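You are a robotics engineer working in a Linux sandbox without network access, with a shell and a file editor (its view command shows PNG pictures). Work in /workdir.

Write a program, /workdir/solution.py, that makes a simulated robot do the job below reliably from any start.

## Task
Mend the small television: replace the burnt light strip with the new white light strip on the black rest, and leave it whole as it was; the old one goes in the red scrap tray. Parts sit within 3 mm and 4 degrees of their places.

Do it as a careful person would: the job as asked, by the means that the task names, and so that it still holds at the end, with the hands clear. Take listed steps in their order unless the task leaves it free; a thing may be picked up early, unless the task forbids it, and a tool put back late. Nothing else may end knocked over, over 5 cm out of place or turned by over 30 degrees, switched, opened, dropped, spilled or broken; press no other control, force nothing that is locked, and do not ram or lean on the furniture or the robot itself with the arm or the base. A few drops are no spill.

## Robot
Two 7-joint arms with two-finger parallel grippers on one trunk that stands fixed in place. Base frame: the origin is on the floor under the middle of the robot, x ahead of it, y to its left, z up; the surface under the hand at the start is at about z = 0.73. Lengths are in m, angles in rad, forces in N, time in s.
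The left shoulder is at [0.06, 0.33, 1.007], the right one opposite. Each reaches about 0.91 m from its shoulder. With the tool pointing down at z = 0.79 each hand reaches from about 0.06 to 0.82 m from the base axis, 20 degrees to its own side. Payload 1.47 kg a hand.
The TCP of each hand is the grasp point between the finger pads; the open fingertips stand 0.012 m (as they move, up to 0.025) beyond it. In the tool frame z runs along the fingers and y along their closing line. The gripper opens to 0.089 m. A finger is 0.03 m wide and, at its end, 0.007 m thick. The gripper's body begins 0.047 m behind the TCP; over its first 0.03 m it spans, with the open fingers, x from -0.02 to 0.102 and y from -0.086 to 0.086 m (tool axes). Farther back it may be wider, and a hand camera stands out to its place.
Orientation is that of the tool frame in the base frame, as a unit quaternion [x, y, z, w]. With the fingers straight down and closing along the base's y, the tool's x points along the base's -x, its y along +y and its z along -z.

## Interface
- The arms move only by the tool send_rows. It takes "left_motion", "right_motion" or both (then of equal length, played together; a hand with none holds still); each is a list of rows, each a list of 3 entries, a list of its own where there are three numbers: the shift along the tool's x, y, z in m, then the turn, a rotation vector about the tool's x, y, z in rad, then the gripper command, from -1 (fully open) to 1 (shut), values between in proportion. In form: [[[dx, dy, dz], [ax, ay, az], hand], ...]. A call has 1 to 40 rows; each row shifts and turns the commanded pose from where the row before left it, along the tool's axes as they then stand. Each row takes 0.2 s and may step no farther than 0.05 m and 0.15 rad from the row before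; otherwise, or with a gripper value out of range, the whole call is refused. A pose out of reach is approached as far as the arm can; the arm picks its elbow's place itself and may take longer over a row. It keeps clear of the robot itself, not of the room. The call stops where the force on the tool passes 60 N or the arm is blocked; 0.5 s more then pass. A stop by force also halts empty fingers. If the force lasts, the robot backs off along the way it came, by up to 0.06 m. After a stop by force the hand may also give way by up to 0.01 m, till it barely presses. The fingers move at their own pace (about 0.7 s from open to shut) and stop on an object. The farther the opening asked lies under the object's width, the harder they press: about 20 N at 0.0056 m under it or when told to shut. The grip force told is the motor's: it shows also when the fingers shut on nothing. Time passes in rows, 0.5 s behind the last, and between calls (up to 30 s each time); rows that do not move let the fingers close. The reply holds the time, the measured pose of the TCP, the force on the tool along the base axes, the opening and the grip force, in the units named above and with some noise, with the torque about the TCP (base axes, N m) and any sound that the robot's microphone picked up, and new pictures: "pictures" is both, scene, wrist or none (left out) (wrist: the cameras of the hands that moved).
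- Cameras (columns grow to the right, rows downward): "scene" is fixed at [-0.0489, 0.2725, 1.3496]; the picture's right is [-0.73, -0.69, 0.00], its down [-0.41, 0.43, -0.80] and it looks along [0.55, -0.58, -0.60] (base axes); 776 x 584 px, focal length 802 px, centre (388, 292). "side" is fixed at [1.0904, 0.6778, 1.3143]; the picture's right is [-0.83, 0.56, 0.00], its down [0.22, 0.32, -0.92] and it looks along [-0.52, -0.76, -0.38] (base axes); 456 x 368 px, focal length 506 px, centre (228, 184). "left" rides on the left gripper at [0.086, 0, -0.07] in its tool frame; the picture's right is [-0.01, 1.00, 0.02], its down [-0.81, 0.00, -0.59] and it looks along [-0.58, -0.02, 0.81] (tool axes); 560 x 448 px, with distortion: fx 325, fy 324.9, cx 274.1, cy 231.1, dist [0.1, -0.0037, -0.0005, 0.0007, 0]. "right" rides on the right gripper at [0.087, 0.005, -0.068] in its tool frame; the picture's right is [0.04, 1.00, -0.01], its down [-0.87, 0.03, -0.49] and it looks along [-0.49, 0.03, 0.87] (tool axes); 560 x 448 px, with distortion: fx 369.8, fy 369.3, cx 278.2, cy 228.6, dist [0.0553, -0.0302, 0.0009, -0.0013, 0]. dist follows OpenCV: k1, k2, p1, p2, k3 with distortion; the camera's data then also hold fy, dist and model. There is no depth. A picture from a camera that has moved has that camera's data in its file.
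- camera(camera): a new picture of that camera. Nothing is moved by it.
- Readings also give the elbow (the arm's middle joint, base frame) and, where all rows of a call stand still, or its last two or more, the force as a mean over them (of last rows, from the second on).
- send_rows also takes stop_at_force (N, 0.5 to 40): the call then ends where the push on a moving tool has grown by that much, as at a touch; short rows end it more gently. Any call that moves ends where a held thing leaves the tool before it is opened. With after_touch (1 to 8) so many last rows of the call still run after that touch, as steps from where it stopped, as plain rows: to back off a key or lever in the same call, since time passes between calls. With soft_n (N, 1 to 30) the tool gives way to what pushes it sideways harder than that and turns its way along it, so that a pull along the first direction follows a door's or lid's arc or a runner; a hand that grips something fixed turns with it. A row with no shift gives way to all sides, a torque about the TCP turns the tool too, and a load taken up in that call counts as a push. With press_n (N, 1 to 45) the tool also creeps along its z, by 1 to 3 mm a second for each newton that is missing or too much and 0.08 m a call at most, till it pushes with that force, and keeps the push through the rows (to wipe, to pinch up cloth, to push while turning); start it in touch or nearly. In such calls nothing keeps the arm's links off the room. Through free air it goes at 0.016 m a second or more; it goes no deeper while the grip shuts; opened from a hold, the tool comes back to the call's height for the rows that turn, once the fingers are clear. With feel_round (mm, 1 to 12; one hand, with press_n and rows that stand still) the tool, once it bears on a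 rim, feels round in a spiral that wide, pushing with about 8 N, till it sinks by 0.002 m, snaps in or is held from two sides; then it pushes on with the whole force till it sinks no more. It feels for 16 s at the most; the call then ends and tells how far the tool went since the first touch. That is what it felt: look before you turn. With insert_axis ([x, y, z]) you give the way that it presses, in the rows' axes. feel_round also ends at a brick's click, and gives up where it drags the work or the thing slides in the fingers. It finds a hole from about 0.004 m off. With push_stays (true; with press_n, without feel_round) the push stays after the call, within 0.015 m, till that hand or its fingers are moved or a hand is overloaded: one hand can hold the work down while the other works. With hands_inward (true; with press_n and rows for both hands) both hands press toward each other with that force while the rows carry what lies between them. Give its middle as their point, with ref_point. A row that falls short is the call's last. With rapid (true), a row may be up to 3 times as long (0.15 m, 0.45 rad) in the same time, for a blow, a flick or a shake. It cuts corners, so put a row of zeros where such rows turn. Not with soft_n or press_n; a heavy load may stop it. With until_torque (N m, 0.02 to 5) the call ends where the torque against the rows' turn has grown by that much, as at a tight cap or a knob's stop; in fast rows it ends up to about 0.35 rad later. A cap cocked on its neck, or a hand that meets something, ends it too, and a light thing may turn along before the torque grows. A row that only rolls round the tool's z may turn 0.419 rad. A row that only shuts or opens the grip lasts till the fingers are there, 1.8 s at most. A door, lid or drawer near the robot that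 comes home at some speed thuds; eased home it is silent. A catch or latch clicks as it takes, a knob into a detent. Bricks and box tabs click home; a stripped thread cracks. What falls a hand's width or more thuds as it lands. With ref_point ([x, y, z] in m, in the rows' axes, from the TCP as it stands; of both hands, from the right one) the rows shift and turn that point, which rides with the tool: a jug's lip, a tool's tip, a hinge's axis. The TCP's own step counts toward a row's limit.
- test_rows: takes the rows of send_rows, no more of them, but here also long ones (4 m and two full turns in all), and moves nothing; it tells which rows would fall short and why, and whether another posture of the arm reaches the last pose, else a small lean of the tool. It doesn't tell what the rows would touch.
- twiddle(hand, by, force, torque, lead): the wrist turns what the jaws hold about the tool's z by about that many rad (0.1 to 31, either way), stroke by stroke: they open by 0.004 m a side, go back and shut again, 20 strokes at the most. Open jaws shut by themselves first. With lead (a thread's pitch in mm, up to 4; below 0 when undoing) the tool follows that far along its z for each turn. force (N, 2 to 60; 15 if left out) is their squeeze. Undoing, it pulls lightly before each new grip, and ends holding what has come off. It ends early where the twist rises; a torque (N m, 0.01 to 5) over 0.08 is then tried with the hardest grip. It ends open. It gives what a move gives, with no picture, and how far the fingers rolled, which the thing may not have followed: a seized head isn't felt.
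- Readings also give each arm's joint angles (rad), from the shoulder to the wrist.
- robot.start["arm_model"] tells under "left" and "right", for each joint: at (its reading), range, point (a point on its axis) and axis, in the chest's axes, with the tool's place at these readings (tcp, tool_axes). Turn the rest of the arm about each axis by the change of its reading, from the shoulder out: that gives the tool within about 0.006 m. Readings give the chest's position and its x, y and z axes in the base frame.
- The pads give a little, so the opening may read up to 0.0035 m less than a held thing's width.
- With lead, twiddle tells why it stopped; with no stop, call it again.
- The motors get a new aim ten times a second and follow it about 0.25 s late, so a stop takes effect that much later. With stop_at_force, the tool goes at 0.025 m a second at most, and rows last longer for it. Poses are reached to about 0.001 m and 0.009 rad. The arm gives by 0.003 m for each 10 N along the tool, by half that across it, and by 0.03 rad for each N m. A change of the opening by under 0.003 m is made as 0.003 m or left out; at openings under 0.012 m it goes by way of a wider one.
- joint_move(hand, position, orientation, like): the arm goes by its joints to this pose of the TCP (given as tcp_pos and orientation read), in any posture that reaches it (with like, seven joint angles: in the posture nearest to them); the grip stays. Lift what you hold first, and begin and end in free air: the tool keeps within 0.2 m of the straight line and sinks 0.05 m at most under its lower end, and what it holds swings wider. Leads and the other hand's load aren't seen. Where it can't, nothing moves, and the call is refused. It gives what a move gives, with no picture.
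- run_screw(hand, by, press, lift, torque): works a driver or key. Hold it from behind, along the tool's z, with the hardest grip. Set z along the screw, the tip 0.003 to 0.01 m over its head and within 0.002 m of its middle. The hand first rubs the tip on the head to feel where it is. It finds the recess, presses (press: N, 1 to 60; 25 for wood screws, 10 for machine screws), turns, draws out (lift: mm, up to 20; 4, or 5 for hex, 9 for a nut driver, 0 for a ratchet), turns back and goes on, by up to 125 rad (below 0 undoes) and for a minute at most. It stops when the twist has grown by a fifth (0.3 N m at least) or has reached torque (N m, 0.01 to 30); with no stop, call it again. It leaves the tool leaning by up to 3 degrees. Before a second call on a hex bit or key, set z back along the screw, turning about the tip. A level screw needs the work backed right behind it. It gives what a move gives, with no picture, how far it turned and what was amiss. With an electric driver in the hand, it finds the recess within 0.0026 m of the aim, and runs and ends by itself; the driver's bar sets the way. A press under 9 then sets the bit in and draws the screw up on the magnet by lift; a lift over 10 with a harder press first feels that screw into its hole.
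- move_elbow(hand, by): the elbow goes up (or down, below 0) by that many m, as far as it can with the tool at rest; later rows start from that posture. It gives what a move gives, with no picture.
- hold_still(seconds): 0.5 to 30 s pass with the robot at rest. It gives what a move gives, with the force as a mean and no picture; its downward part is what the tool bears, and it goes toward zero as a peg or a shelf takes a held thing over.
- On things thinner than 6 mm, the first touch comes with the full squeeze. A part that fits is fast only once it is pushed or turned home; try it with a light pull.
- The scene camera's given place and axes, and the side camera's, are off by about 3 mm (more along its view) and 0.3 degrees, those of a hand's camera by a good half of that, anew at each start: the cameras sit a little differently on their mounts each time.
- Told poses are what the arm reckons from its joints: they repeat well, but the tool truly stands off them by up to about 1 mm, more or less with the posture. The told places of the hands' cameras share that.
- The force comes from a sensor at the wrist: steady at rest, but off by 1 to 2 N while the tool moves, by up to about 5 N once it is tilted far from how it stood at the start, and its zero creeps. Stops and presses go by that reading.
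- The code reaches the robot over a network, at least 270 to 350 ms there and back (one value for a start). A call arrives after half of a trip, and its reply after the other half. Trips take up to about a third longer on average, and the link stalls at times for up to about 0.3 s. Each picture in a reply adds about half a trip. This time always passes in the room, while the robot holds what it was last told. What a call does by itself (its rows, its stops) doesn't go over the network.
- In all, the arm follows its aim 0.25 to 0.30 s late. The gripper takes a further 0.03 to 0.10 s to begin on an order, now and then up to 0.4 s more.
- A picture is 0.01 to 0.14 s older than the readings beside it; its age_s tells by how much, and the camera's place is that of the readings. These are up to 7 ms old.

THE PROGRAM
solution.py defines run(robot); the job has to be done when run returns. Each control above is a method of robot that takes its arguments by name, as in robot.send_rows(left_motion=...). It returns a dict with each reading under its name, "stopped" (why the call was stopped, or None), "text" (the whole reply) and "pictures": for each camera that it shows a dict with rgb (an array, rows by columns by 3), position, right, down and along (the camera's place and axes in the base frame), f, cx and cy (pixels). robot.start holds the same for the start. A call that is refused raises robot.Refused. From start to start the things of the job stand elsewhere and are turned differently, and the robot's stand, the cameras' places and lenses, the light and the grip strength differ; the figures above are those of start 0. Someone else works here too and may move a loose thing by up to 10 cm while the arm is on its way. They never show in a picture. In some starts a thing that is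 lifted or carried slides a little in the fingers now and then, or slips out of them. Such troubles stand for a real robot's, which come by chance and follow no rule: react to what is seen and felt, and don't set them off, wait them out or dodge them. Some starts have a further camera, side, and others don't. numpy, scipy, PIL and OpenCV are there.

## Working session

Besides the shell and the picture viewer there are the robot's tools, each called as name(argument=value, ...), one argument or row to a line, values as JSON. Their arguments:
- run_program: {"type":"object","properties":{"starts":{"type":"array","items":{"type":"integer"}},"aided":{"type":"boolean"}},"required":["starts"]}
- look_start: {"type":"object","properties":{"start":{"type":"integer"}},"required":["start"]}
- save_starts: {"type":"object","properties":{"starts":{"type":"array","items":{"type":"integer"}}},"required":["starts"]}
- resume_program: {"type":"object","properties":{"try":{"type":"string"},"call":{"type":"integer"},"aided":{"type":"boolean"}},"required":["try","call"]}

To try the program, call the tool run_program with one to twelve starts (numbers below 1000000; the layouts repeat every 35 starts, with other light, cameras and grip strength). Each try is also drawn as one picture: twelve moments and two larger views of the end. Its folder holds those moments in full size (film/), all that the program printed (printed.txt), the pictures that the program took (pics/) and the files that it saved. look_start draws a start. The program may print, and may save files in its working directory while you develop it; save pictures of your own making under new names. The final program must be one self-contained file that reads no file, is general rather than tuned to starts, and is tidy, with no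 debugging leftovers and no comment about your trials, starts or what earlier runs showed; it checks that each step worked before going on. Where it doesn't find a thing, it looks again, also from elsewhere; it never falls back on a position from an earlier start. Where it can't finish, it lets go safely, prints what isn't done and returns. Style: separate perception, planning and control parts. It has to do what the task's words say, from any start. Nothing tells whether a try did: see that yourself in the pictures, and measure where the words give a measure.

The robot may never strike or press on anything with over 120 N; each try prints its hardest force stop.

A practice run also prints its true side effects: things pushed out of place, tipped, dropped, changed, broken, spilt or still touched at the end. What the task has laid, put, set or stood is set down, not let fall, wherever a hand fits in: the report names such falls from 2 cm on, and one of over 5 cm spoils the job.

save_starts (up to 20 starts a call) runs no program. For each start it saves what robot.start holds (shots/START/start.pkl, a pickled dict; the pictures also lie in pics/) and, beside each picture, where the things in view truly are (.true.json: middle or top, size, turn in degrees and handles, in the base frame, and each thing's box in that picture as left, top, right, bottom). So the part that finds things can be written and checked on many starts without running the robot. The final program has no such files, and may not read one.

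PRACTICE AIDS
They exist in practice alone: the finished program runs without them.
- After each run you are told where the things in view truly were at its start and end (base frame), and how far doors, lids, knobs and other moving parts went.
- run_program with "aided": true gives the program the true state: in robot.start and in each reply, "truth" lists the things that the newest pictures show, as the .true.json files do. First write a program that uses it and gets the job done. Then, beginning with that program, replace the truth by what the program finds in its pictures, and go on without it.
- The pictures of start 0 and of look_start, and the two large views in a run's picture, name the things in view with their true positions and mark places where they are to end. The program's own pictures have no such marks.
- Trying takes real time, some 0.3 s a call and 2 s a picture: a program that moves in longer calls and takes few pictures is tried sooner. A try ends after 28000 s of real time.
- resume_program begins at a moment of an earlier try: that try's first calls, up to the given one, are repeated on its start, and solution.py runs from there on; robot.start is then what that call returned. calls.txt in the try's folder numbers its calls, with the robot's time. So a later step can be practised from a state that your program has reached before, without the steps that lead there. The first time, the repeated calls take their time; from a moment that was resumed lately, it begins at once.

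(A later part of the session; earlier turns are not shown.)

```bash
cd /workdir && cat src/10_geometry.py; cat dev/tail.py; cat dev/posts.py
```

```text
"""Replace the burnt light strip of a small television that lies on its back.

The screen is pried off and laid aside with the diffuser on it. The two posts that hold the burnt strip are pulled
and stood in the case, the strip goes into the scrap tray, the new one onto the pins, and all is put back till it clicks.

The file has six parts: geometry, perception (pictures to poses), planning (grips, views and paths),
control (the robot's calls), skills (which join those three and check the outcome), and the job's steps.
"""
import contextlib
import functools
import itertools
from dataclasses import dataclass

import cv2
import numpy as np
from scipy import fft
from scipy.spatial import ConvexHull
from scipy.spatial.distance import cdist
from scipy.spatial.transform import Rotation

# =============================================================================
# Geometry: poses are 4 x 4 matrices, lengths are in m
# =============================================================================

X, Y, Z = np.eye(3)
HANDS = ("left", "right")
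SIDE = {"left": 1.0, "right": -1.0}
OTHER = {"left": "right", "right": "left"}
FULL_OPENING = 0.0889
FINGER_HALF_WIDTH = 0.015


def pose_of(rotation, position):
    pose = np.eye(4)
    pose[:3, :3], pose[:3, 3] = rotation, position
    return pose


def shift(x=0.0, y=0.0, z=0.0):
    return pose_of(np.eye(3), (x, y, z))


def turn(axis, angle=1.0):
    return pose_of(cv2.Rodrigues(np.asarray(axis, float) * angle)[0], (0, 0, 0))


def turn_about(point, axis, angle):
    return shift(*point) @ turn(axis, angle) @ shift(*-point)


def inverse(pose):
    return pose_of(pose[:3, :3].T, -pose[:3, :3].T @ pose[:3, 3])


def apply(pose, points):
    return np.asarray(points) @ pose[:3, :3].T + pose[:3, 3]


def rotation_vector(rotation):
    return Rotation.from_matrix(rotation[:3, :3]).as_rotvec()


def yaw_of(pose):
    return np.arctan2(-pose[0, 1], pose[1, 1])


def tilt_of(pose):
    return np.arccos(np.clip(pose[2, 2], -1, 1))


def level(position, yaw):
    return shift(*position) @ turn(Z, yaw)


def unit(vectors):
    return vectors / np.maximum(np.linalg.norm(vectors, axis=-1, keepdims=True), 1e-12)


def difference(pose, other):
    """Distance and angle between two poses."""
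    return (np.linalg.norm(pose[:3, 3] - other[:3, 3]),
            np.linalg.norm(rotation_vector(inverse(pose) @ other)))


def facing(pose, like):
    """Of the two alike-looking poses of a symmetric part, the one turned most like `like`."""
    return pose if pose[:3, 1] @ like[:3, 1] >= 0 else pose @ turn(Z, np.pi)


def raised(pose, height):
    return shift(z=height) @ pose


def between(pose, other, share):
    turned = pose @ turn(rotation_vector(inverse(pose) @ other), share)
    return pose_of(turned[:3, :3], (1 - share) * pose[:3, 3] + share * other[:3, 3])


def steps_between(pose, other, count):
    return [between(pose, other, share) for share in np.linspace(0, 1, count + 1)]


def box_corners(xs, ys, zs):
    return np.array(list(itertools.product(xs, ys, zs)), float)


def box_surface(box, spacing):
    """Points all over the faces of an (xs, ys, zs) box."""
    points = box_corners(*(np.linspace(low, high, int((high - low) / spacing) + 2) for low, high in box))
    return points[np.isclose(points[:, :, None], np.array(box)).any((1, 2))]


def grown(box, margin):
    return np.array(box) + (-margin, margin)


def tip_length(opening):
    """How far the fingertips stand beyond the TCP; they swing on 55 mm links."""
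    return np.sqrt(0.055 ** 2 - (opening / 2 - 0.009) ** 2) - 0.030


def hand_boxes(opening):
    """A hand's shape in the tool frame as (xs, ys, zs) boxes: six for the fingers, then camera and body."""
    pad, tip, half = opening / 2, tip_length(opening), FINGER_HALF_WIDTH
    fingers = [((-half, half), sorted((side * pad, side * (pad + thickness))), zs) for side in (1, -1)
               for thickness, zs in ((0.007, (tip - 0.018, tip)), (0.015, (tip - 0.04, tip - 0.018)),
                                     (0.042, (-0.077, tip - 0.04)))]
    return fingers + [((0.055, 0.115), (-0.028, 0.028), (-0.11, -0.05)), ((0.04, 0.1), (-0.02, 0.02), (-0.17, -0.11)),
                      ((-0.06, 0.04), (-0.065, 0.065), (-0.18, -0.077)), ((-0.02, 0.02), (-0.05, 0.05), (-0.077, -0.047))]


@functools.lru_cache
def hand_points(opening, spacing):
    return np.vstack([box_surface(box, spacing) for box in hand_boxes(opening)])


def finger_balls(opening):
    """Rows of x, y, z and radius that cover the fingers, in the tool frame."""
    return np.insert(np.vstack([box_surface(box, 0.015) for box in hand_boxes(opening)[:6]]), 3, 0.007, axis=1)


def downward(yaw, lean=0.0):
    """A tool that points down, leaning about its closing line; a positive lean lifts the camera's side."""
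    return turn(Z, yaw) @ turn(Y, np.pi + lean)


class Trouble(Exception):
    """A step can't be done, or it didn't work."""



# ----------------------------------------------------------------- development only
import pickle as _pk, time as _time, traceback as _tb
np.set_printoptions(suppress=True, precision=4, linewidth=200)
import builtins as _bi
_LOGF = open('log.txt', 'w')
def print(*a):
    _bi.print(*a, file=_LOGF, flush=True)
    if not str(a[0]).startswith((' ', '==', 'TROUBLE')): _bi.print(*a)
class _Log:
    def __init__(s, robot, n=0):
        s._r = robot; s.start = robot.start; s.Refused = robot.Refused; s.n = n; s.truth = []; s.t = 0
    def __getattr__(s, name):
        f = getattr(s._r, name)
        def call(**kw):
            try: rep = f(**kw)
            except s.Refused as e:
                print('   REFUSED', name, e); raise
            s.n += 1
            if rep.get('truth') and name == 'camera': s.truth = rep['truth']
            if name != 'camera':
                h = kw.get('hand') or ('left' if 'left_motion' in kw else 'right'); s.t = rep['time_s']
                extra = [l[:150] for l in rep['text'].split('\n') if not l.startswith(('left_', 'right_', 'chest', 'time_s')) and 'joints allow' not in l]
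                extra = [('touch' if 'changed by as much' in l else l) for l in extra]
                print('  %d %s %s%s t%.0f p%s F%s w%.4f q3=%.2f q7=%.2f %s' % (s.n, name[:5], h[0], len(kw.get(h + '_motion', [])) or '', rep['time_s'], rep[h + '_tcp_pos'],
                      rep.get(h + '_mean force', rep[h + '_ft_force']), rep[h + '_gripper_width'], rep[h + '_joint angles'][2], rep[h + '_joint angles'][6], extra or ''), *([rep[h + '_ft_torque']] if _STEP == 2 else []))
                if 'left_motion' in kw and 'right_motion' in kw: print('          r p%s F%s w%.4f' % (rep['right_tcp_pos'], rep.get('right_mean force', rep['right_ft_force']), rep['right_gripper_width']))
            return rep
        return call
class _P(_pk.Pickler):
    def persistent_id(s, o):
        if isinstance(o, _Log): return 'robot'
        if isinstance(o, type) and globals().get(o.__name__) is o and o.__module__ == __name__: return o.__name__
class _U(_pk.Unpickler):
    def persistent_load(s, k): return _L if k == 'robot' else globals()[k]
View.__getstate__ = lambda s: {**s.__dict__, 'rgb': s.rgb.astype(np.uint8), '_channels': {}}
def _setstate(s, d): s.__dict__.update(d); s.rgb = s.rgb.astype(np.float32)
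View.__setstate__ = _setstate
def _dump(o, name):
    with open(name, 'wb') as f: _P(f).dump(o)
_look = Worker.look
def _look2(s, camera):
    v = _look(s, camera); v.n = _L.n; print('  %d look %s' % (_L.n, camera))
    b = s.bench
    _dump(dict(view=v, truth=_L.truth, parts=b.placed_parts() if b else []), 'v%03d.pkl' % _L.n); return v
Worker.look = _look2
_TRUE = {'screen': 'silver-framed screen', 'diffuser': 'white diffuser panel', 'case': 'small television case', 'burnt strip': 'burnt light strip',
         'new strip': 'white light strip', 'post': 'blue support post', 'scrap tray': 'red scrap tray'}
_best = best_sighting
def best_sighting(part, views, guesses, freedom, slack=0.005, leniency=0.0, partly=False):
    s = _best(part, views, guesses, freedom, slack, leniency, partly); ok = s is not None
    if ok and leniency == 1.0: return s
    if not ok and guesses: s = max((fit(part, views, g, freedom, slack) for g in guesses), key=lambda s: s.support * s.share)
    if s:
        mid = apply(s.pose, (0, 0, (part.top + part.bottom) / 2)); err = ''
        ts = [t for t in _L.truth if t['name'] == _TRUE[part.name]]
        if ts:
            t = min(ts, key=lambda t: np.linalg.norm(mid - t['centre']))
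            err = 'ERR %s %.1f' % (((mid - t['centre']) * 1000).round(1), (np.degrees(yaw_of(s.pose)) - t['yaw']) % 180 - 90)
        print('     %s %s %s %s size %.4f n%d %.2f moved %s %s' % ('saw' if ok else 'MISSED', part.name, s.pose[:3, 3], np.degrees([yaw_of(s.pose), s.pose[2, 0], s.pose[2, 1]]).round(1),
              s.growth * part.scale, s.support, s.share, ((s.pose[:3, 3] - guesses[0][:3, 3]) * 1000).round(1), err))
    return s if ok else None
_lower = Worker.lower
def _lower2(s, goal):
    name = s.hold.part.name; r = _lower(s, goal); print('     short %s %.1f' % (name, 1000 * r)); return r
Worker.lower = _lower2
if DROPS:
    _move_held = Worker.move_held
    _rng = None; _plan = None; _cnt = {}
    def _move_held2(s, *poses, step=0.025):
        global _rng, _plan
        if _rng is None:
            _rng = np.random.default_rng(int(abs(s.bench.table) * 1e7))
            _plan = [DROPS[i] for i in _rng.permutation(len(DROPS))[:NDROPS]]; print('DROPS', _plan)
        hand, part, grip = vars(s.hold).values()
        if len(poses) > 2 and _STEP in _plan:
            _plan.remove(_STEP)
            k = int(_rng.integers(2, len(poses) + 1)); print('DROP', part.name, k, len(poses))
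            s.make_way(OTHER[hand], s.planner.carry_room(hand, part, grip, list(poses)))
            s.bench.take_from_set(part)
            s.hands.move(hand, *(p @ grip for p in poses[:k]), step=step)
            if isinstance(part, Post):
                tip = raised(poses[k - 1], 0.018) @ grip; tip = turn_about(poses[k - 1][:3, 3] + 0.025 * Z, tip[:3, 1], 0.85 - np.arcsin(tip[2, 0])) @ tip
                if s.planner.posture(hand, tip) is not None and s.planner.has_room(tip, 0.03, 0.002, [part]) and gap_between(s.planner.bodies_at(hand, [tip], 0.03), s.planner.body(OTHER[hand])) > 0.01:
                    s.hands.move(hand, raised(poses[k - 1], 0.018) @ grip, tip); poses = [tip @ inverse(grip)] * (k + 1); print('DROP tilted')
            s.hands.asked_openings[hand] = open_width(part)
            s.hands.move(hand, *[poses[min(k, len(poses) - 1)] @ grip] * 3, step=step)
            s.hands.readings[hand + '_gripper_width'] = 0.0
            s.check_hold()
        _move_held(s, *poses, step=step)
    Worker.move_held = _move_held2
_run, _steps, _Repair = run, Repair.steps, Repair
def run(robot):
    global _L
    _L = _Log(robot, RESUME[2] if RESUME else 0)
    def steps(s):
        def wrap(i, name, step):
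            def go():
                global _STEP; _STEP = i
                print('== step %d %s: call %d t%.0f cpu %.0f' % (i, name, _L.n, _L.t, _time.process_time()))
                if i: _dump(s, 'state%d_%d.pkl' % (i, _L.n))
                if i == STOP: raise SystemExit
                try: step()
                except Trouble as e:
                    print('TROUBLE', name, '->', e); raise
            return name, go
        return [wrap(i, *x) for i, x in enumerate(_steps(s))][RESUME[1] if RESUME else 0:]
    Repair.steps = steps
    if RESUME:
        old = _U(open('/workdir/runs/%s/state%d_%d.pkl' % RESUME, 'rb')).load()
        Repair.__init__ = lambda s, robot: s.__dict__.update(old.__dict__)
    try: _run(_L)
    except SystemExit: pass
    print('END call %d t%.0f cpu %.0f' % (_L.n, _L.t, _time.process_time()))
import glob,re,os,sys,numpy as np
for d in sorted(sum((glob.glob('/workdir/runs/%s_*'%a) for a in sys.argv[1:]),[])):
    if not os.path.exists(d+'/log.txt'): continue
    out={}; step=None; size=''
    for l in open(d+'/log.txt'):
        m=re.match(r'== step (\d+)',l)
        if m: step=int(m[1]); cur=out.setdefault((step,len(out)),dict(f=[],s=[],ok='',z=[])); continue
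        if step not in (5,6,9,10): continue
        if 'size' in l: size=re.search(r'size (\S+)',l)[1][:5]
        if re.search(r'send_ [lr](19|21) t',l) and 'touch' not in l:
            cur['f'].append(eval(re.search(r' F(\[.*?\])',l)[1])[2]); cur['z'].append(eval(re.search(r' p(\[.*?\])',l)[1])[2])
        if 'short' in l: cur['s'].append(float(l.split()[-1]))
        if 'snap' in l or 'pop' in l: cur['ok']='!'
    t=[]
    for (s,_),c in out.items():
        if s in (5,6) and c['f']: t.append('pull %d:%.0f%s'%(len(c['f']),-min(c['f']),c['ok']))
        if s in (9,10) and c['s']: t.append('| sh %dx %.1f push %d:%.0f%s'%(len(c['s']),c['s'][min(len(c['s'])-1,10)],len(c['f']),max(c['f']+[0]),c['ok']))
    print(os.path.basename(d).ljust(13),size,' '.join(t))
```

```bash
cd /workdir && cat src/30_parts.py src/35_finding.py
```

```text
# --- What the parts look like. Sizes are nominal; one measured factor scales them all. ---

def rectangle(half, uphill_inward, spacing, middle=(0, 0, 0)):
    """The four sides of a level rectangle, each with its outward direction."""
    for across, along in ((X, Y), (Y, X)):
        for outward in (across, -across):
            mid, reach = middle + outward * np.append(half, 0), along * np.append(half, 0)
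            yield line(mid - reach, mid + reach, -outward if uphill_inward else outward, spacing), outward


def wall_angle(edges, wall_normal, depth, eye):
    """Under what angle an eye sees the wall below each edge point; negative where it is hidden."""
    sight = eye - edges.points
    return depth * (sight @ wall_normal) / np.sum(sight ** 2, 1)


def typical(views, points, weights, quantile=0.5):
    """A channel's typical value over those points that the views show; NaN if they show none."""
    values = []
    for view in views:
        pixels = view.project(points)
        values.extend(sample(view.channel(weights), pixels)[view.shows(pixels)])
    return np.quantile(values, quantile) if values else np.nan


class Part:
    """A part's long axis is its y; `pose` is where it was last known to be."""
    channel = BRIGHTNESS
    search_cell = 0.0025
    least_support, least_share = 40, 0.7
    edge_tolerance = 0.0003

    def __init__(self, name, scale, half, heights):
        self.name, self.scale, self.pose = name, scale, None
        self.half = scale * np.array(half)
        self.bottom, self.top = scale * np.array(heights)

    def edges(self, eye=None):
        """The edges to be seen from `eye`, which is given in the part's frame."""
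        raise NotImplementedError

    def search_channel(self):
        return self.channel

    def plausible(self, views, pose):
        """Whether the colours at this pose are the part's."""
        return True

    def box(self):
        return (-self.half[0], self.half[0]), (-self.half[1], self.half[1]), (self.bottom, self.top)

    def blocks(self):
        """The boxes that a hand has to stay out of."""
        return [self.box()]

    def covers(self, points, margin=0.0):
        """Whether points lie within the part's outline, as seen from above."""
        return bool(np.all(np.abs(apply(inverse(self.pose), points)[..., :2]) < self.half + margin))

    def corners(self, pose=None, margin=0.0):
        xs, ys, zs = self.box()
        return apply(self.pose if pose is None else pose, box_corners(*grown((xs, ys), margin), zs))


class Hollow(Part):
    """A floor with a rim round it; the origin is in the middle, level with the rim's top."""

    def __init__(self, name, scale, half, height, rim, depth):
        super().__init__(name, scale, half, (-height, 0.0))
        self.rim, self.depth = scale * rim, scale * depth

    def blocks(self):
        (xs, ys, zs), (x, y) = self.box(), self.half - self.rim
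        return [(xs, ys, (zs[0], -self.depth)), ((xs[0], -x), ys, zs), ((x, xs[1]), ys, zs),
                (xs, (ys[0], -y), zs), (xs, (y, ys[1]), zs)]


class Panel(Hollow):
    """A sheet in a bright frame; when it is home, its top lies `seat_height` above the case's rim."""
    least_share = 0.75

    def __init__(self, name, scale, half, height, rim, depth, side_height, seat_height, dark):
        super().__init__(name, scale, half, height, rim, depth)
        self.side_height, self.seat_height, self.dark = scale * side_height, scale * seat_height, dark
        self.grip_width = self.rim

    def edges(self, eye=None):
        found = NO_EDGES
        for half, sign, depth in ((self.half, 1, self.side_height), (self.half - self.rim, -1, self.depth)):
            for side, outward in rectangle(half, sign > 0, 0.005):
                if eye is not None:    # a wall seen as a sliver would blur the edge above it
                    angle = wall_angle(side, sign * outward, depth, eye)
                    side = side[(angle < 0.001) | (angle > 0.012)]
                found += side
        return found

    def plausible(self, views, pose):
        ring = sum((side for side, _ in rectangle(self.half - self.rim / 2, True, 0.02)), NO_EDGES).points
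        rim = typical(views, apply(pose, ring), BRIGHTNESS)
        sheet = typical(views, apply(pose, np.vstack([0.3 * ring, 0.6 * ring])), BRIGHTNESS, 0.3)    # lamps mirror in glass
        return np.isnan(rim - sheet) or (rim - sheet > 0.35) == self.dark


def screen_part(scale):
    return Panel("screen", scale, (0.0837, 0.1327), height=0.029, rim=0.0137, depth=0.009,
                 side_height=0.029, seat_height=0.023, dark=True)


def diffuser_part(scale):
    return Panel("diffuser", scale, (0.080, 0.129), height=0.017, rim=0.009, depth=0.010,
                 side_height=0.012, seat_height=0.012, dark=False)


class Strip(Part):
    """A light strip; the origin is in the middle of the board's upper face."""
    search_cell = 0.0015
    least_support = 22
    PADS = (-0.066, -0.022, 0.022, 0.066)
    LENSES = (-0.09, 0.0, 0.09)

    def __init__(self, scale, burnt):
        super().__init__("burnt strip" if burnt else "new strip", scale, (0.009, 0.110), (-0.002, 0.0077))
        self.burnt, self.grip_width = burnt, scale * 0.015
        self.outline_shows = not burnt    # the white board's does, until it is taken to where other things are white

    def search_channel(self):
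        return self.channel if self.burnt or self.outline_shows else BLUENESS

    def blocks(self):
        (xs, ys, _), lens = self.box(), np.array([-0.5, 0.5]) * self.grip_width
        return [(xs, ys, (self.bottom, 0.0))] + [(lens, lens + y * self.scale, (0.0, self.top)) for y in self.LENSES]

    def pads(self):
        size, spots = self.scale * np.array([0.00355, 0.00448]), self.scale * np.array(self.PADS)
        return sum((side for y in spots for side, _ in rectangle(size, False, 0.0025, y * Y)), NO_EDGES)

    def edges(self, eye=None):
        found, lenses = self.pads(), self.scale * np.array(self.LENSES)
        if not self.burnt:
            found = sum((circle(y * Y + self.top * Z, 0.00195 * self.scale) for y in lenses), found)
        elif eye is None:    # the soot round the lenses is good enough for a search
            found = sum((circle(y * Y, 0.0085 * self.scale) for y in lenses), found)
        if self.outline_shows:
            outline = sum((side for side, _ in rectangle(self.half, True, 0.004)), NO_EDGES)
            found += outline[np.abs(outline.points[:, 1:2] - lenses).min(1) > 0.012]
        return found

    def shade(self, views, pose, channel, xs=(-0.0065, 0.0065), ys=PADS, z=0.0):
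        """A channel's value at these spots; by default that of the bare board."""
        return typical(views, apply(pose, self.scale * box_corners(xs, ys, (z,))), channel)

    def plausible(self, views, pose):
        shade = functools.partial(self.shade, views, pose)
        pads_are_copper = shade(REDNESS, (0,)) > shade(REDNESS) + 0.05
        if not self.burnt:
            return pads_are_copper
        spots = [shade(BRIGHTNESS, (-0.0025, 0.0025), (y,), 0.003 * (y in self.LENSES)) for y in self.PADS + self.LENSES]
        darker = shade(BRIGHTNESS, (0,), (-0.055, -0.034, 0.034, 0.055)) - np.array(spots)
        return not pads_are_copper and shade(BLUENESS) < -0.2 and np.sum(darker > 0.15) >= 3 + 2 * np.sum(darker <= 0.15)


class Post(Part):
    """A support post, a cylinder with a pointed top; the origin is in the middle of its foot."""
    channel = BLUENESS
    least_support = 16

    def __init__(self, scale):
        super().__init__("post", scale, (0.007, 0.007), (0.0, 0.0184))
        self.grip_width, self.middle = scale * 0.014, scale * 0.007 * Z
        rings = ((0.007, 0.0), (0.007, 0.013), (0.001, 0.0184))
        self.skin = scale * np.vstack([circle(height * Z, radius, 36).points for radius, height in rings])

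    def edges(self, eye=None):
        middle = self.skin.mean(0)
        sight, *across = np.linalg.svd([middle - eye])[2]
        rays = self.skin - eye
        flat = 1000 * (rays @ np.transpose(across)) / (rays @ sight)[:, None]
        corners = self.skin[cv2.convexHull(flat.astype(np.float32), returnPoints=False).ravel()]
        following = np.roll(corners, 1, 0)
        points = (corners + following) / 2
        return Edges(points, unit(following - corners), unit(middle - points))


class Case(Hollow):
    """The open case, with a seat for a strip on either side (-1, 1) and a pin at either end of each."""
    search_cell = 0.002
    least_support, least_share = 20, 0.65
    edge_tolerance = 0.0011    # the strips have play on their pins

    def __init__(self, scale):
        super().__init__("case", scale, (0.080, 0.129), height=0.038, rim=0.004, depth=0.026)
        self.strip = Strip(scale, burnt=False)    # the sound one
        self.filled_seats = (-1, 1)
        self.pin_height = scale * 0.007    # above a seated strip

    def seat(self, side):
        return shift(side * 0.038 * self.scale, 0, -self.strip.bottom - self.depth)

    def pin(self, side, end):
        """Where a post's foot is when the post is home."""
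        return self.seat(side) @ shift(y=end * 0.045 * self.scale)

    def lane(self, end):
        """Where a loose post can stand between the strips."""
        return shift(0, end * 0.08 * self.scale, -self.depth)

    def holds_strip_at(self, pose):
        """Whether a strip at this pose would lie along one of those that the case holds."""
        across = apply(inverse(self.pose) @ pose, (0.05 * Y, -0.05 * Y))[:, 0]
        return self.covers(pose[:3, 3]) and any(np.allclose(across, self.seat(side)[0, 3], atol=0.01)
                                                for side in self.filled_seats)

    def edges(self, eye=None):
        found = sum((self.strip.pads().moved(self.seat(side)) for side in self.filled_seats), NO_EDGES)
        for (inner, outward), (outer, _) in zip(rectangle(self.half - self.rim, True, 0.008), rectangle(self.half, True, 0.008)):
            lining_shows = eye is None or wall_angle(inner, -outward, 1.0, eye)[0] > 0
            found += inner.moved(shift(z=-0.0022 * self.scale)) if lining_shows else outer
        return found

    def plausible(self, views, pose):
        return not self.filled_seats or any(self.strip.plausible(views, pose @ self.seat(side))
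                                            for side in self.filled_seats)


class Tray(Hollow):
    channel = REDNESS
    least_support, least_share = 25, 0.6
    edge_tolerance = 0.0013    # its rim is round

    def __init__(self, scale):
        super().__init__("scrap tray", scale, (0.035, 0.130), height=0.022, rim=0.003, depth=0.018)

    def edges(self, eye=None):
        found = NO_EDGES
        for side, outward in rectangle(self.half, True, 0.006):
            if eye is not None:
                wall_shows = wall_angle(side, outward, 1.0, eye)[0] > 0
                side = side.moved(shift(z=self.bottom + 0.0015 if wall_shows else -0.0015))
            found += side
        return found

    def plausible(self, views, pose):
        floor = box_corners((-0.02, 0.02), np.linspace(-0.1, 0.1, 6), (-self.depth / 2,))
        return all(typical(views, apply(pose, floor), channel) > 0.15 for channel in (REDNESS, CRIMSON))


# --- Finding a part: a coarse search over a plane, then a fit of its edges in the pictures. ---

# What a fit may change: shifts along and turns about the part's axes, and its size.
LEVEL_AT_HEIGHT = np.array([1, 1, 0, 0, 0, 8, 0])
LEVEL = np.array([1, 1, 1, 0, 0, 8, 0])
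ANY_PLACE = np.array([1, 1, 1, 0, 0, 0, 0])
ANY_POSE = np.array([1, 1, 1, 8, 8, 8, 0])
ANY_SIZE = np.array([0, 0, 0, 0, 0, 0, 8])


@dataclass
class Sighting:
    pose: np.ndarray
    growth: float    # size relative to the model
    support: int     # edge points that the pictures confirm
    share: float     # ... as a share of those in view, along or across the part, whichever is less
    whole: bool      # whether edges both along and across the part were in view


def fit(part, views, guess, freedom, slack=0.005):
    """Refine a pose that is at most about `slack` off."""
    pose, total = guess, np.zeros(7)
    for fraction in (1, 0.7, 0.45, 0.25, 0.1, 0):
        matches, reaches = [], []
        for view in views:
            pixels_per_metre = view.focal[0] / np.linalg.norm(view.eye - pose[:3, 3])
            reaches.append(np.clip(round(fraction * slack * pixels_per_metre), 3, 30))
            edges = part.edges(apply(np.linalg.inv(pose), view.eye))
            matches.append(match_edges(view, edges, pose, part.channel, reaches[-1]))
        if sum(len(m.pixels) for m in matches) < 10:
            return Sighting(guess, 1.0, 0, 0.0, False)
        step, errors = robust_solve(lambda values: pixel_errors(matches, pose @ nudge(values)),
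                                    freedom * slack / 2, -total, max(reaches) / 2.5)
        pose, total = pose @ nudge(step), total + step
    confirmed = sum((m.edges for m in matches), NO_EDGES)[np.abs(errors) < max(1.2, part.edge_tolerance * pixels_per_metre)]
    found, expected = (np.bincount(np.abs(edges.tangents[:, 1]) > 0.5, minlength=2)
                       for edges in (confirmed, sum((m.expected for m in matches), NO_EDGES)))
    growth, in_view = np.linalg.norm(pose[:3, 0]), expected >= 5
    return Sighting(pose_of(pose[:3, :3] / growth, pose[:3, 3]), growth, found.sum(),
                    np.min(found[in_view] / expected[in_view], initial=1.0), in_view.all())


def slope_field(part, views, grid, plane):
    """Directions in which the part's channel rises on a plane, as complex numbers of at most unit size."""
    field, count = 0j, 0.0
    for view in views:
        pixels = grid.pixels(view, plane)
        image = cv2.GaussianBlur(sample(view.channel(part.search_channel()), pixels), (0, 0), 0.9)
        seen = cv2.erode(view.shows(pixels).astype(np.uint8), np.ones((5, 5)))
        along_x, along_y = np.gradient(image)
        slope = along_x + 1j * along_y
        field, count = field + seen * slope / (np.abs(slope) + 0.04), count + seen
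    return (field / np.sqrt(np.maximum(count, 1))).astype(np.complex64)


def search(part, views, plane, radius, yaw_range=np.pi / 2, count=3):
    """The likeliest poses, with scores, within `radius` of a plane's origin and `yaw_range` of its axes."""
    grid = TopView((0, 0), radius + np.linalg.norm(part.half) + 0.005, part.search_cell)
    size = (fft.next_fast_len(len(grid.xs)),) * 2
    spectrum = fft.fft2(slope_field(part, views, grid, plane), size)
    near = np.hypot(grid.xs[:, None], grid.ys) <= radius
    edges, peaks = part.edges(), []
    for yaw in np.arange(-yaw_range, yaw_range, np.radians(1.5)):
        turned, pattern = edges.moved(turn(Z, yaw)), np.zeros(size, np.complex64)
        cells = np.rint(turned.points[:, :2] / grid.cell).astype(int)
        np.add.at(pattern, tuple(cells.T), turned.uphill[:, 0] + 1j * turned.uphill[:, 1])
        scores = fft.ifft2(spectrum * np.conj(fft.fft2(pattern))).real[:len(near), :len(near)] * near
        i, j = np.unravel_index(scores.argmax(), scores.shape)
        peaks.append((scores[i, j] / len(cells), plane @ level((grid.xs[i], grid.ys[j], 0), yaw)))
    distinct = []
    for score, pose in sorted(peaks, key=lambda peak: -peak[0]):
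        gaps = [difference(pose, other) for _, other in distinct]
        if len(distinct) < count and all(distance > 0.008 or angle > 0.1 for distance, angle in gaps):
            distinct.append((score, pose))
    return distinct


def best_sighting(part, views, guesses, freedom, slack=0.005, leniency=0.0, partly=False):
    """The best supported fit that looks like the part, or None. With `partly`, its ends may be out of view."""
    def merit(sighting):
        return sighting.support * sighting.share * (sighting.whole or partly)

    sightings = [fit(part, views, guess, freedom, slack) for guess in guesses]
    if sightings and max(sightings, key=merit).share < 0.95:    # a fit may have caught on a neighbouring edge
        guess = guesses[np.argmax([merit(sighting) for sighting in sightings])]
        sightings += [fit(part, views, guess @ shift(*0.7 * slack * way), freedom, 0.55 * slack) for way in (0 * X, X, -X, Y, -Y)]
    return max((s for s in sightings if merit(s) and s.share >= part.least_share - leniency and s.support >= part.least_support
                and part.plausible(views, s.pose)), key=merit, default=None)


def hunt(part, views, guesses, freedom, leniency=0.0):
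    """The best sighting from rough guesses: each fit is begun again from its result, and from nearer and farther."""
    for slack, allowance in ((0.008, 1.0), (0.008, 1.0), (0.006, leniency)):
        sighting = best_sighting(part, views, guesses, freedom, slack, allowance)
        if sighting is None:
            break
        sight = freedom[2] * unit(sighting.pose[:3, 3] - views[0].eye)
        guesses = [shift(*farther * sight) @ sighting.pose for farther in (0, 0.012, -0.012)]
    return sighting


def spot_screen(view, plane, radius):
    """The screen as it would be if it lay in `plane`, whatever its size; None if the view doesn't show it."""
    peaks = []
    for scale in (0.88, 0.92, 0.96, 1.0, 1.04, 1.08, 1.12):
        part = screen_part(scale)
        part.search_cell = 0.005
        peaks += [(score, pose, part) for score, pose in search(part, [view], plane, radius, count=1)]
    _, guess, part = max(peaks, key=lambda peak: peak[0])
    sighting = best_sighting(part, [view], [guess], LEVEL_AT_HEIGHT + ANY_SIZE, 0.008, leniency=0.15)
    if sighting:
        sighting.growth *= part.scale
    return sighting


def triangulate(views, points):
    """Where two views' lines of sight through a point each meet, and how many times as far off as the first point that is."""
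    first, second = (point - view.eye for point, view in zip(points, views))
    stretch = np.linalg.lstsq(np.column_stack([first, -second]), views[1].eye - views[0].eye, rcond=None)[0][0]
    return views[0].eye + stretch * first, stretch


def measure_screen(views, near):
    """The screen's pose and size, from where the lines of sight of two views to its middle meet."""
    sightings = [spot_screen(view, near, 0.15) for view in views]
    if not all(sightings):
        return None
    middle, stretch = triangulate(views, [s.pose[:3, 3] for s in sightings])
    scale = sightings[0].growth * stretch
    sighting = best_sighting(screen_part(scale), views, [pose_of(sightings[0].pose[:3, :3], middle)], LEVEL + ANY_SIZE)
    if sighting:
        sighting.growth *= scale
    return sighting


def blue_spots(view, case, height):
    """Where, at this height, the blue things inside the case would stand."""
    floor = apply(case.pose, box_corners(*grown(case.box()[:2], -0.006), (-case.depth, -0.008)))
    inside = np.zeros_like(view.open_area)
    cv2.fillConvexPoly(inside, cv2.convexHull(np.rint(view.project(floor)).astype(np.int32)), 1)
    inside = (inside & view.open_area) > 0
    if not inside.any():
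        return []
    blueness = cv2.blur(view.channel(BLUENESS), (3, 3))
    blue = inside & (blueness > np.median(blueness[inside]) + 0.2)
    _, _, stats, middles = cv2.connectedComponentsWithStats(blue.astype(np.uint8))
    return [view.on_plane(middle, height) for middle, stat in zip(middles[1:], stats[1:]) if stat[-1] > 80]


def measure_post(post, views, spots):
    """The pose of a post that may have toppled, from where each of two views shows its middle. It leans toward its own x."""
    middle, _ = triangulate(views, spots)
    attitudes = [(yaw_of(post.pose), 0.0), *itertools.product(YAWS, np.radians([30, 50, 70, 90]))]
    poses = [level(middle, yaw) @ turn(Y, tilt) @ shift(*-post.middle) for yaw, tilt in attitudes]
    return max(poses, key=lambda pose: 0.1 * (tilt_of(pose) < 0.1) + sum(
        fit(post, [view], pose, ANY_PLACE, 0.003).share for view in views))


class Bench:
    """What is known of the work place: the table's height, the bare parts of its mat, and the parts."""

    def __init__(self, screen_pose, scale):
        self.screen, self.diffuser, self.case = screen_part(scale), diffuser_part(scale), Case(scale)
        self.old_strip, self.new_strip, self.tray = Strip(scale, True), Strip(scale, False), Tray(scale)
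        self.posts = {(side, end): Post(scale) for side in (-1, 1) for end in (-1, 1)}
        self.screen.pose = screen_pose
        self.case.pose = raised(screen_pose, -self.screen.seat_height)
        self.in_set = [self.case, self.screen]    # the parts that move when the case moves
        self.table = self.case.pose[2, 3] + self.case.bottom
        self.grid = TopView(screen_pose[:2, 3], 0.7, 0.005)
        self.bare_mat = self.bare = None

    def placed_parts(self):
        parts = (self.screen, self.diffuser, self.case, self.case.strip, self.old_strip, self.new_strip, self.tray,
                 *self.posts.values())
        return [part for part in parts if part.pose is not None]

    def note(self, part, pose):
        """Record where a part was seen. The case, or a panel on it, also tells where the rest of the set is."""
        if part in self.in_set and isinstance(part, Hollow):
            change = self.on_table(part, pose) @ inverse(self.on_table(part, part.pose))
            change = raised(change, pose[2, 3] - part.pose[2, 3] if part is self.case else 0.0)
            for other in self.in_set:
                other.pose = change @ other.pose
        part.pose = pose

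    def put_in_set(self, part, place):
        part.pose = self.case.pose @ place
        if part not in self.in_set:
            self.in_set.append(part)

    def take_from_set(self, part):
        if part in self.in_set:
            self.in_set.remove(part)

    def on_table(self, part, pose):
        return level((*pose[:2, 3], self.table - part.bottom), yaw_of(pose))

    def fallen(self, part, pose):
        """Where a part that has left the fingers at this pose is likely to lie."""
        if part in self.in_set:
            return part.pose
        floors = [self.table]
        for other in (self.case, self.screen, self.diffuser, self.tray):
            if other is not part and other.pose is not None and other.covers(pose[:3, 3]):
                floors.append(other.pose[2, 3] - (0.0 if isinstance(part, Panel) else other.depth))
        return level((*pose[:2, 3], min(pose[2, 3], max(floors) - part.bottom)), yaw_of(pose))

    def guesses(self, part, views, near, radius):
        """Rough poses of what looks like the part, within a radius and at the heights where it may lie."""
        if isinstance(part, Post):
            floor = self.case.pose[2, 3] - self.case.depth
            others = [post.pose[:2, 3] for post in self.posts.values() if post is not part]
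            spots = [spot for spot in blue_spots(views[0], self.case, floor + part.middle[2]) if cdist([spot[:2]], others).min() > 0.01]
            return [level(spot - part.middle, yaw_of(near)) for spot in spots if np.linalg.norm(spot - near[:3, 3]) < radius]
        peaks = [peak for plane in self.planes(part, near, radius) for peak in search(part, views, plane, radius)]
        return [pose for _, pose in sorted(peaks, key=lambda peak: -peak[0])
                if not (part is self.new_strip and self.case.holds_strip_at(pose))][:12]

    def planes(self, part, near, radius):
        """A loose part may lie on the table, on other parts or propped up on them; a wide search takes coarser steps."""
        heights, tilts = [near[2, 3]], [0 * X]
        if isinstance(part, (Panel, Strip)):
            levels = self.table - part.bottom + np.arange(0.003, 0.06, 0.013 if radius < 0.15 else 0.026)
            heights += [height for height in levels if abs(height - near[2, 3]) > 0.006]
            if 0.05 < radius < 0.15:
                tilts += [0.18 * X, -0.18 * X] + [0.25 * Y, -0.25 * Y] * isinstance(part, Panel)
        return [level((*near[:2, 3], height), yaw_of(near)) @ turn(tilt) for height in heights for tilt in tilts]

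    def map_mat(self, views):
        """Mark where the views show the blue mat that lies round the set, and the bare wood just beside it."""
        places = np.stack(np.meshgrid(self.grid.xs, self.grid.ys, [0.0], indexing="ij"), -1)[:, :, 0]
        from_set = (np.abs(apply(inverse(self.case.pose), places)[..., :2]) - self.case.half).max(-1)
        labels = cv2.connectedComponents(self.same_colour(views, (from_set > 0.02) & (from_set < 0.2), blue=True))[1]
        self.bare_mat = np.isin(labels, labels[(from_set < 0.15) & (labels > 0)])
        from_mat = self.grid.inset(~self.bare_mat)
        wood = self.same_colour(views, (from_mat > 0.04) & (from_mat < 0.11), blue=False) & (from_mat < 0.07)
        self.bare = cv2.morphologyEx(wood | self.bare_mat, cv2.MORPH_CLOSE, np.ones((3, 3)))

    def same_colour(self, views, region, blue):
        """The cells that some view shows in the usual bluish, or else reddish, colour of a region."""
        alike = np.zeros(region.shape, np.uint8)
        for view in views:
            pixels = self.grid.pixels(view, shift(z=self.table))
            colours = np.log(sample(cv2.blur(view.rgb, (3, 3)), pixels) + 6)
            hue, lightness, seen = colours[..., :0:-1] - colours[..., :1], colours.mean(-1), view.shows(pixels)
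            samples = seen & region & (hue[..., 0] > 0.15 if blue else hue[..., 0] < -0.25)
            if samples.sum() > 200:
                usual = np.median(hue[samples], 0)
                seen &= lightness > np.median(lightness[samples]) - 0.55
                alike |= seen & (np.linalg.norm(hue - usual, axis=-1) < 0.05 + (0.3 if blue else 0.2) * abs(usual[0]))
        return cv2.morphologyEx(cv2.morphologyEx(alike, cv2.MORPH_CLOSE, np.ones((2, 2))), cv2.MORPH_OPEN, np.ones((5, 5)))
```

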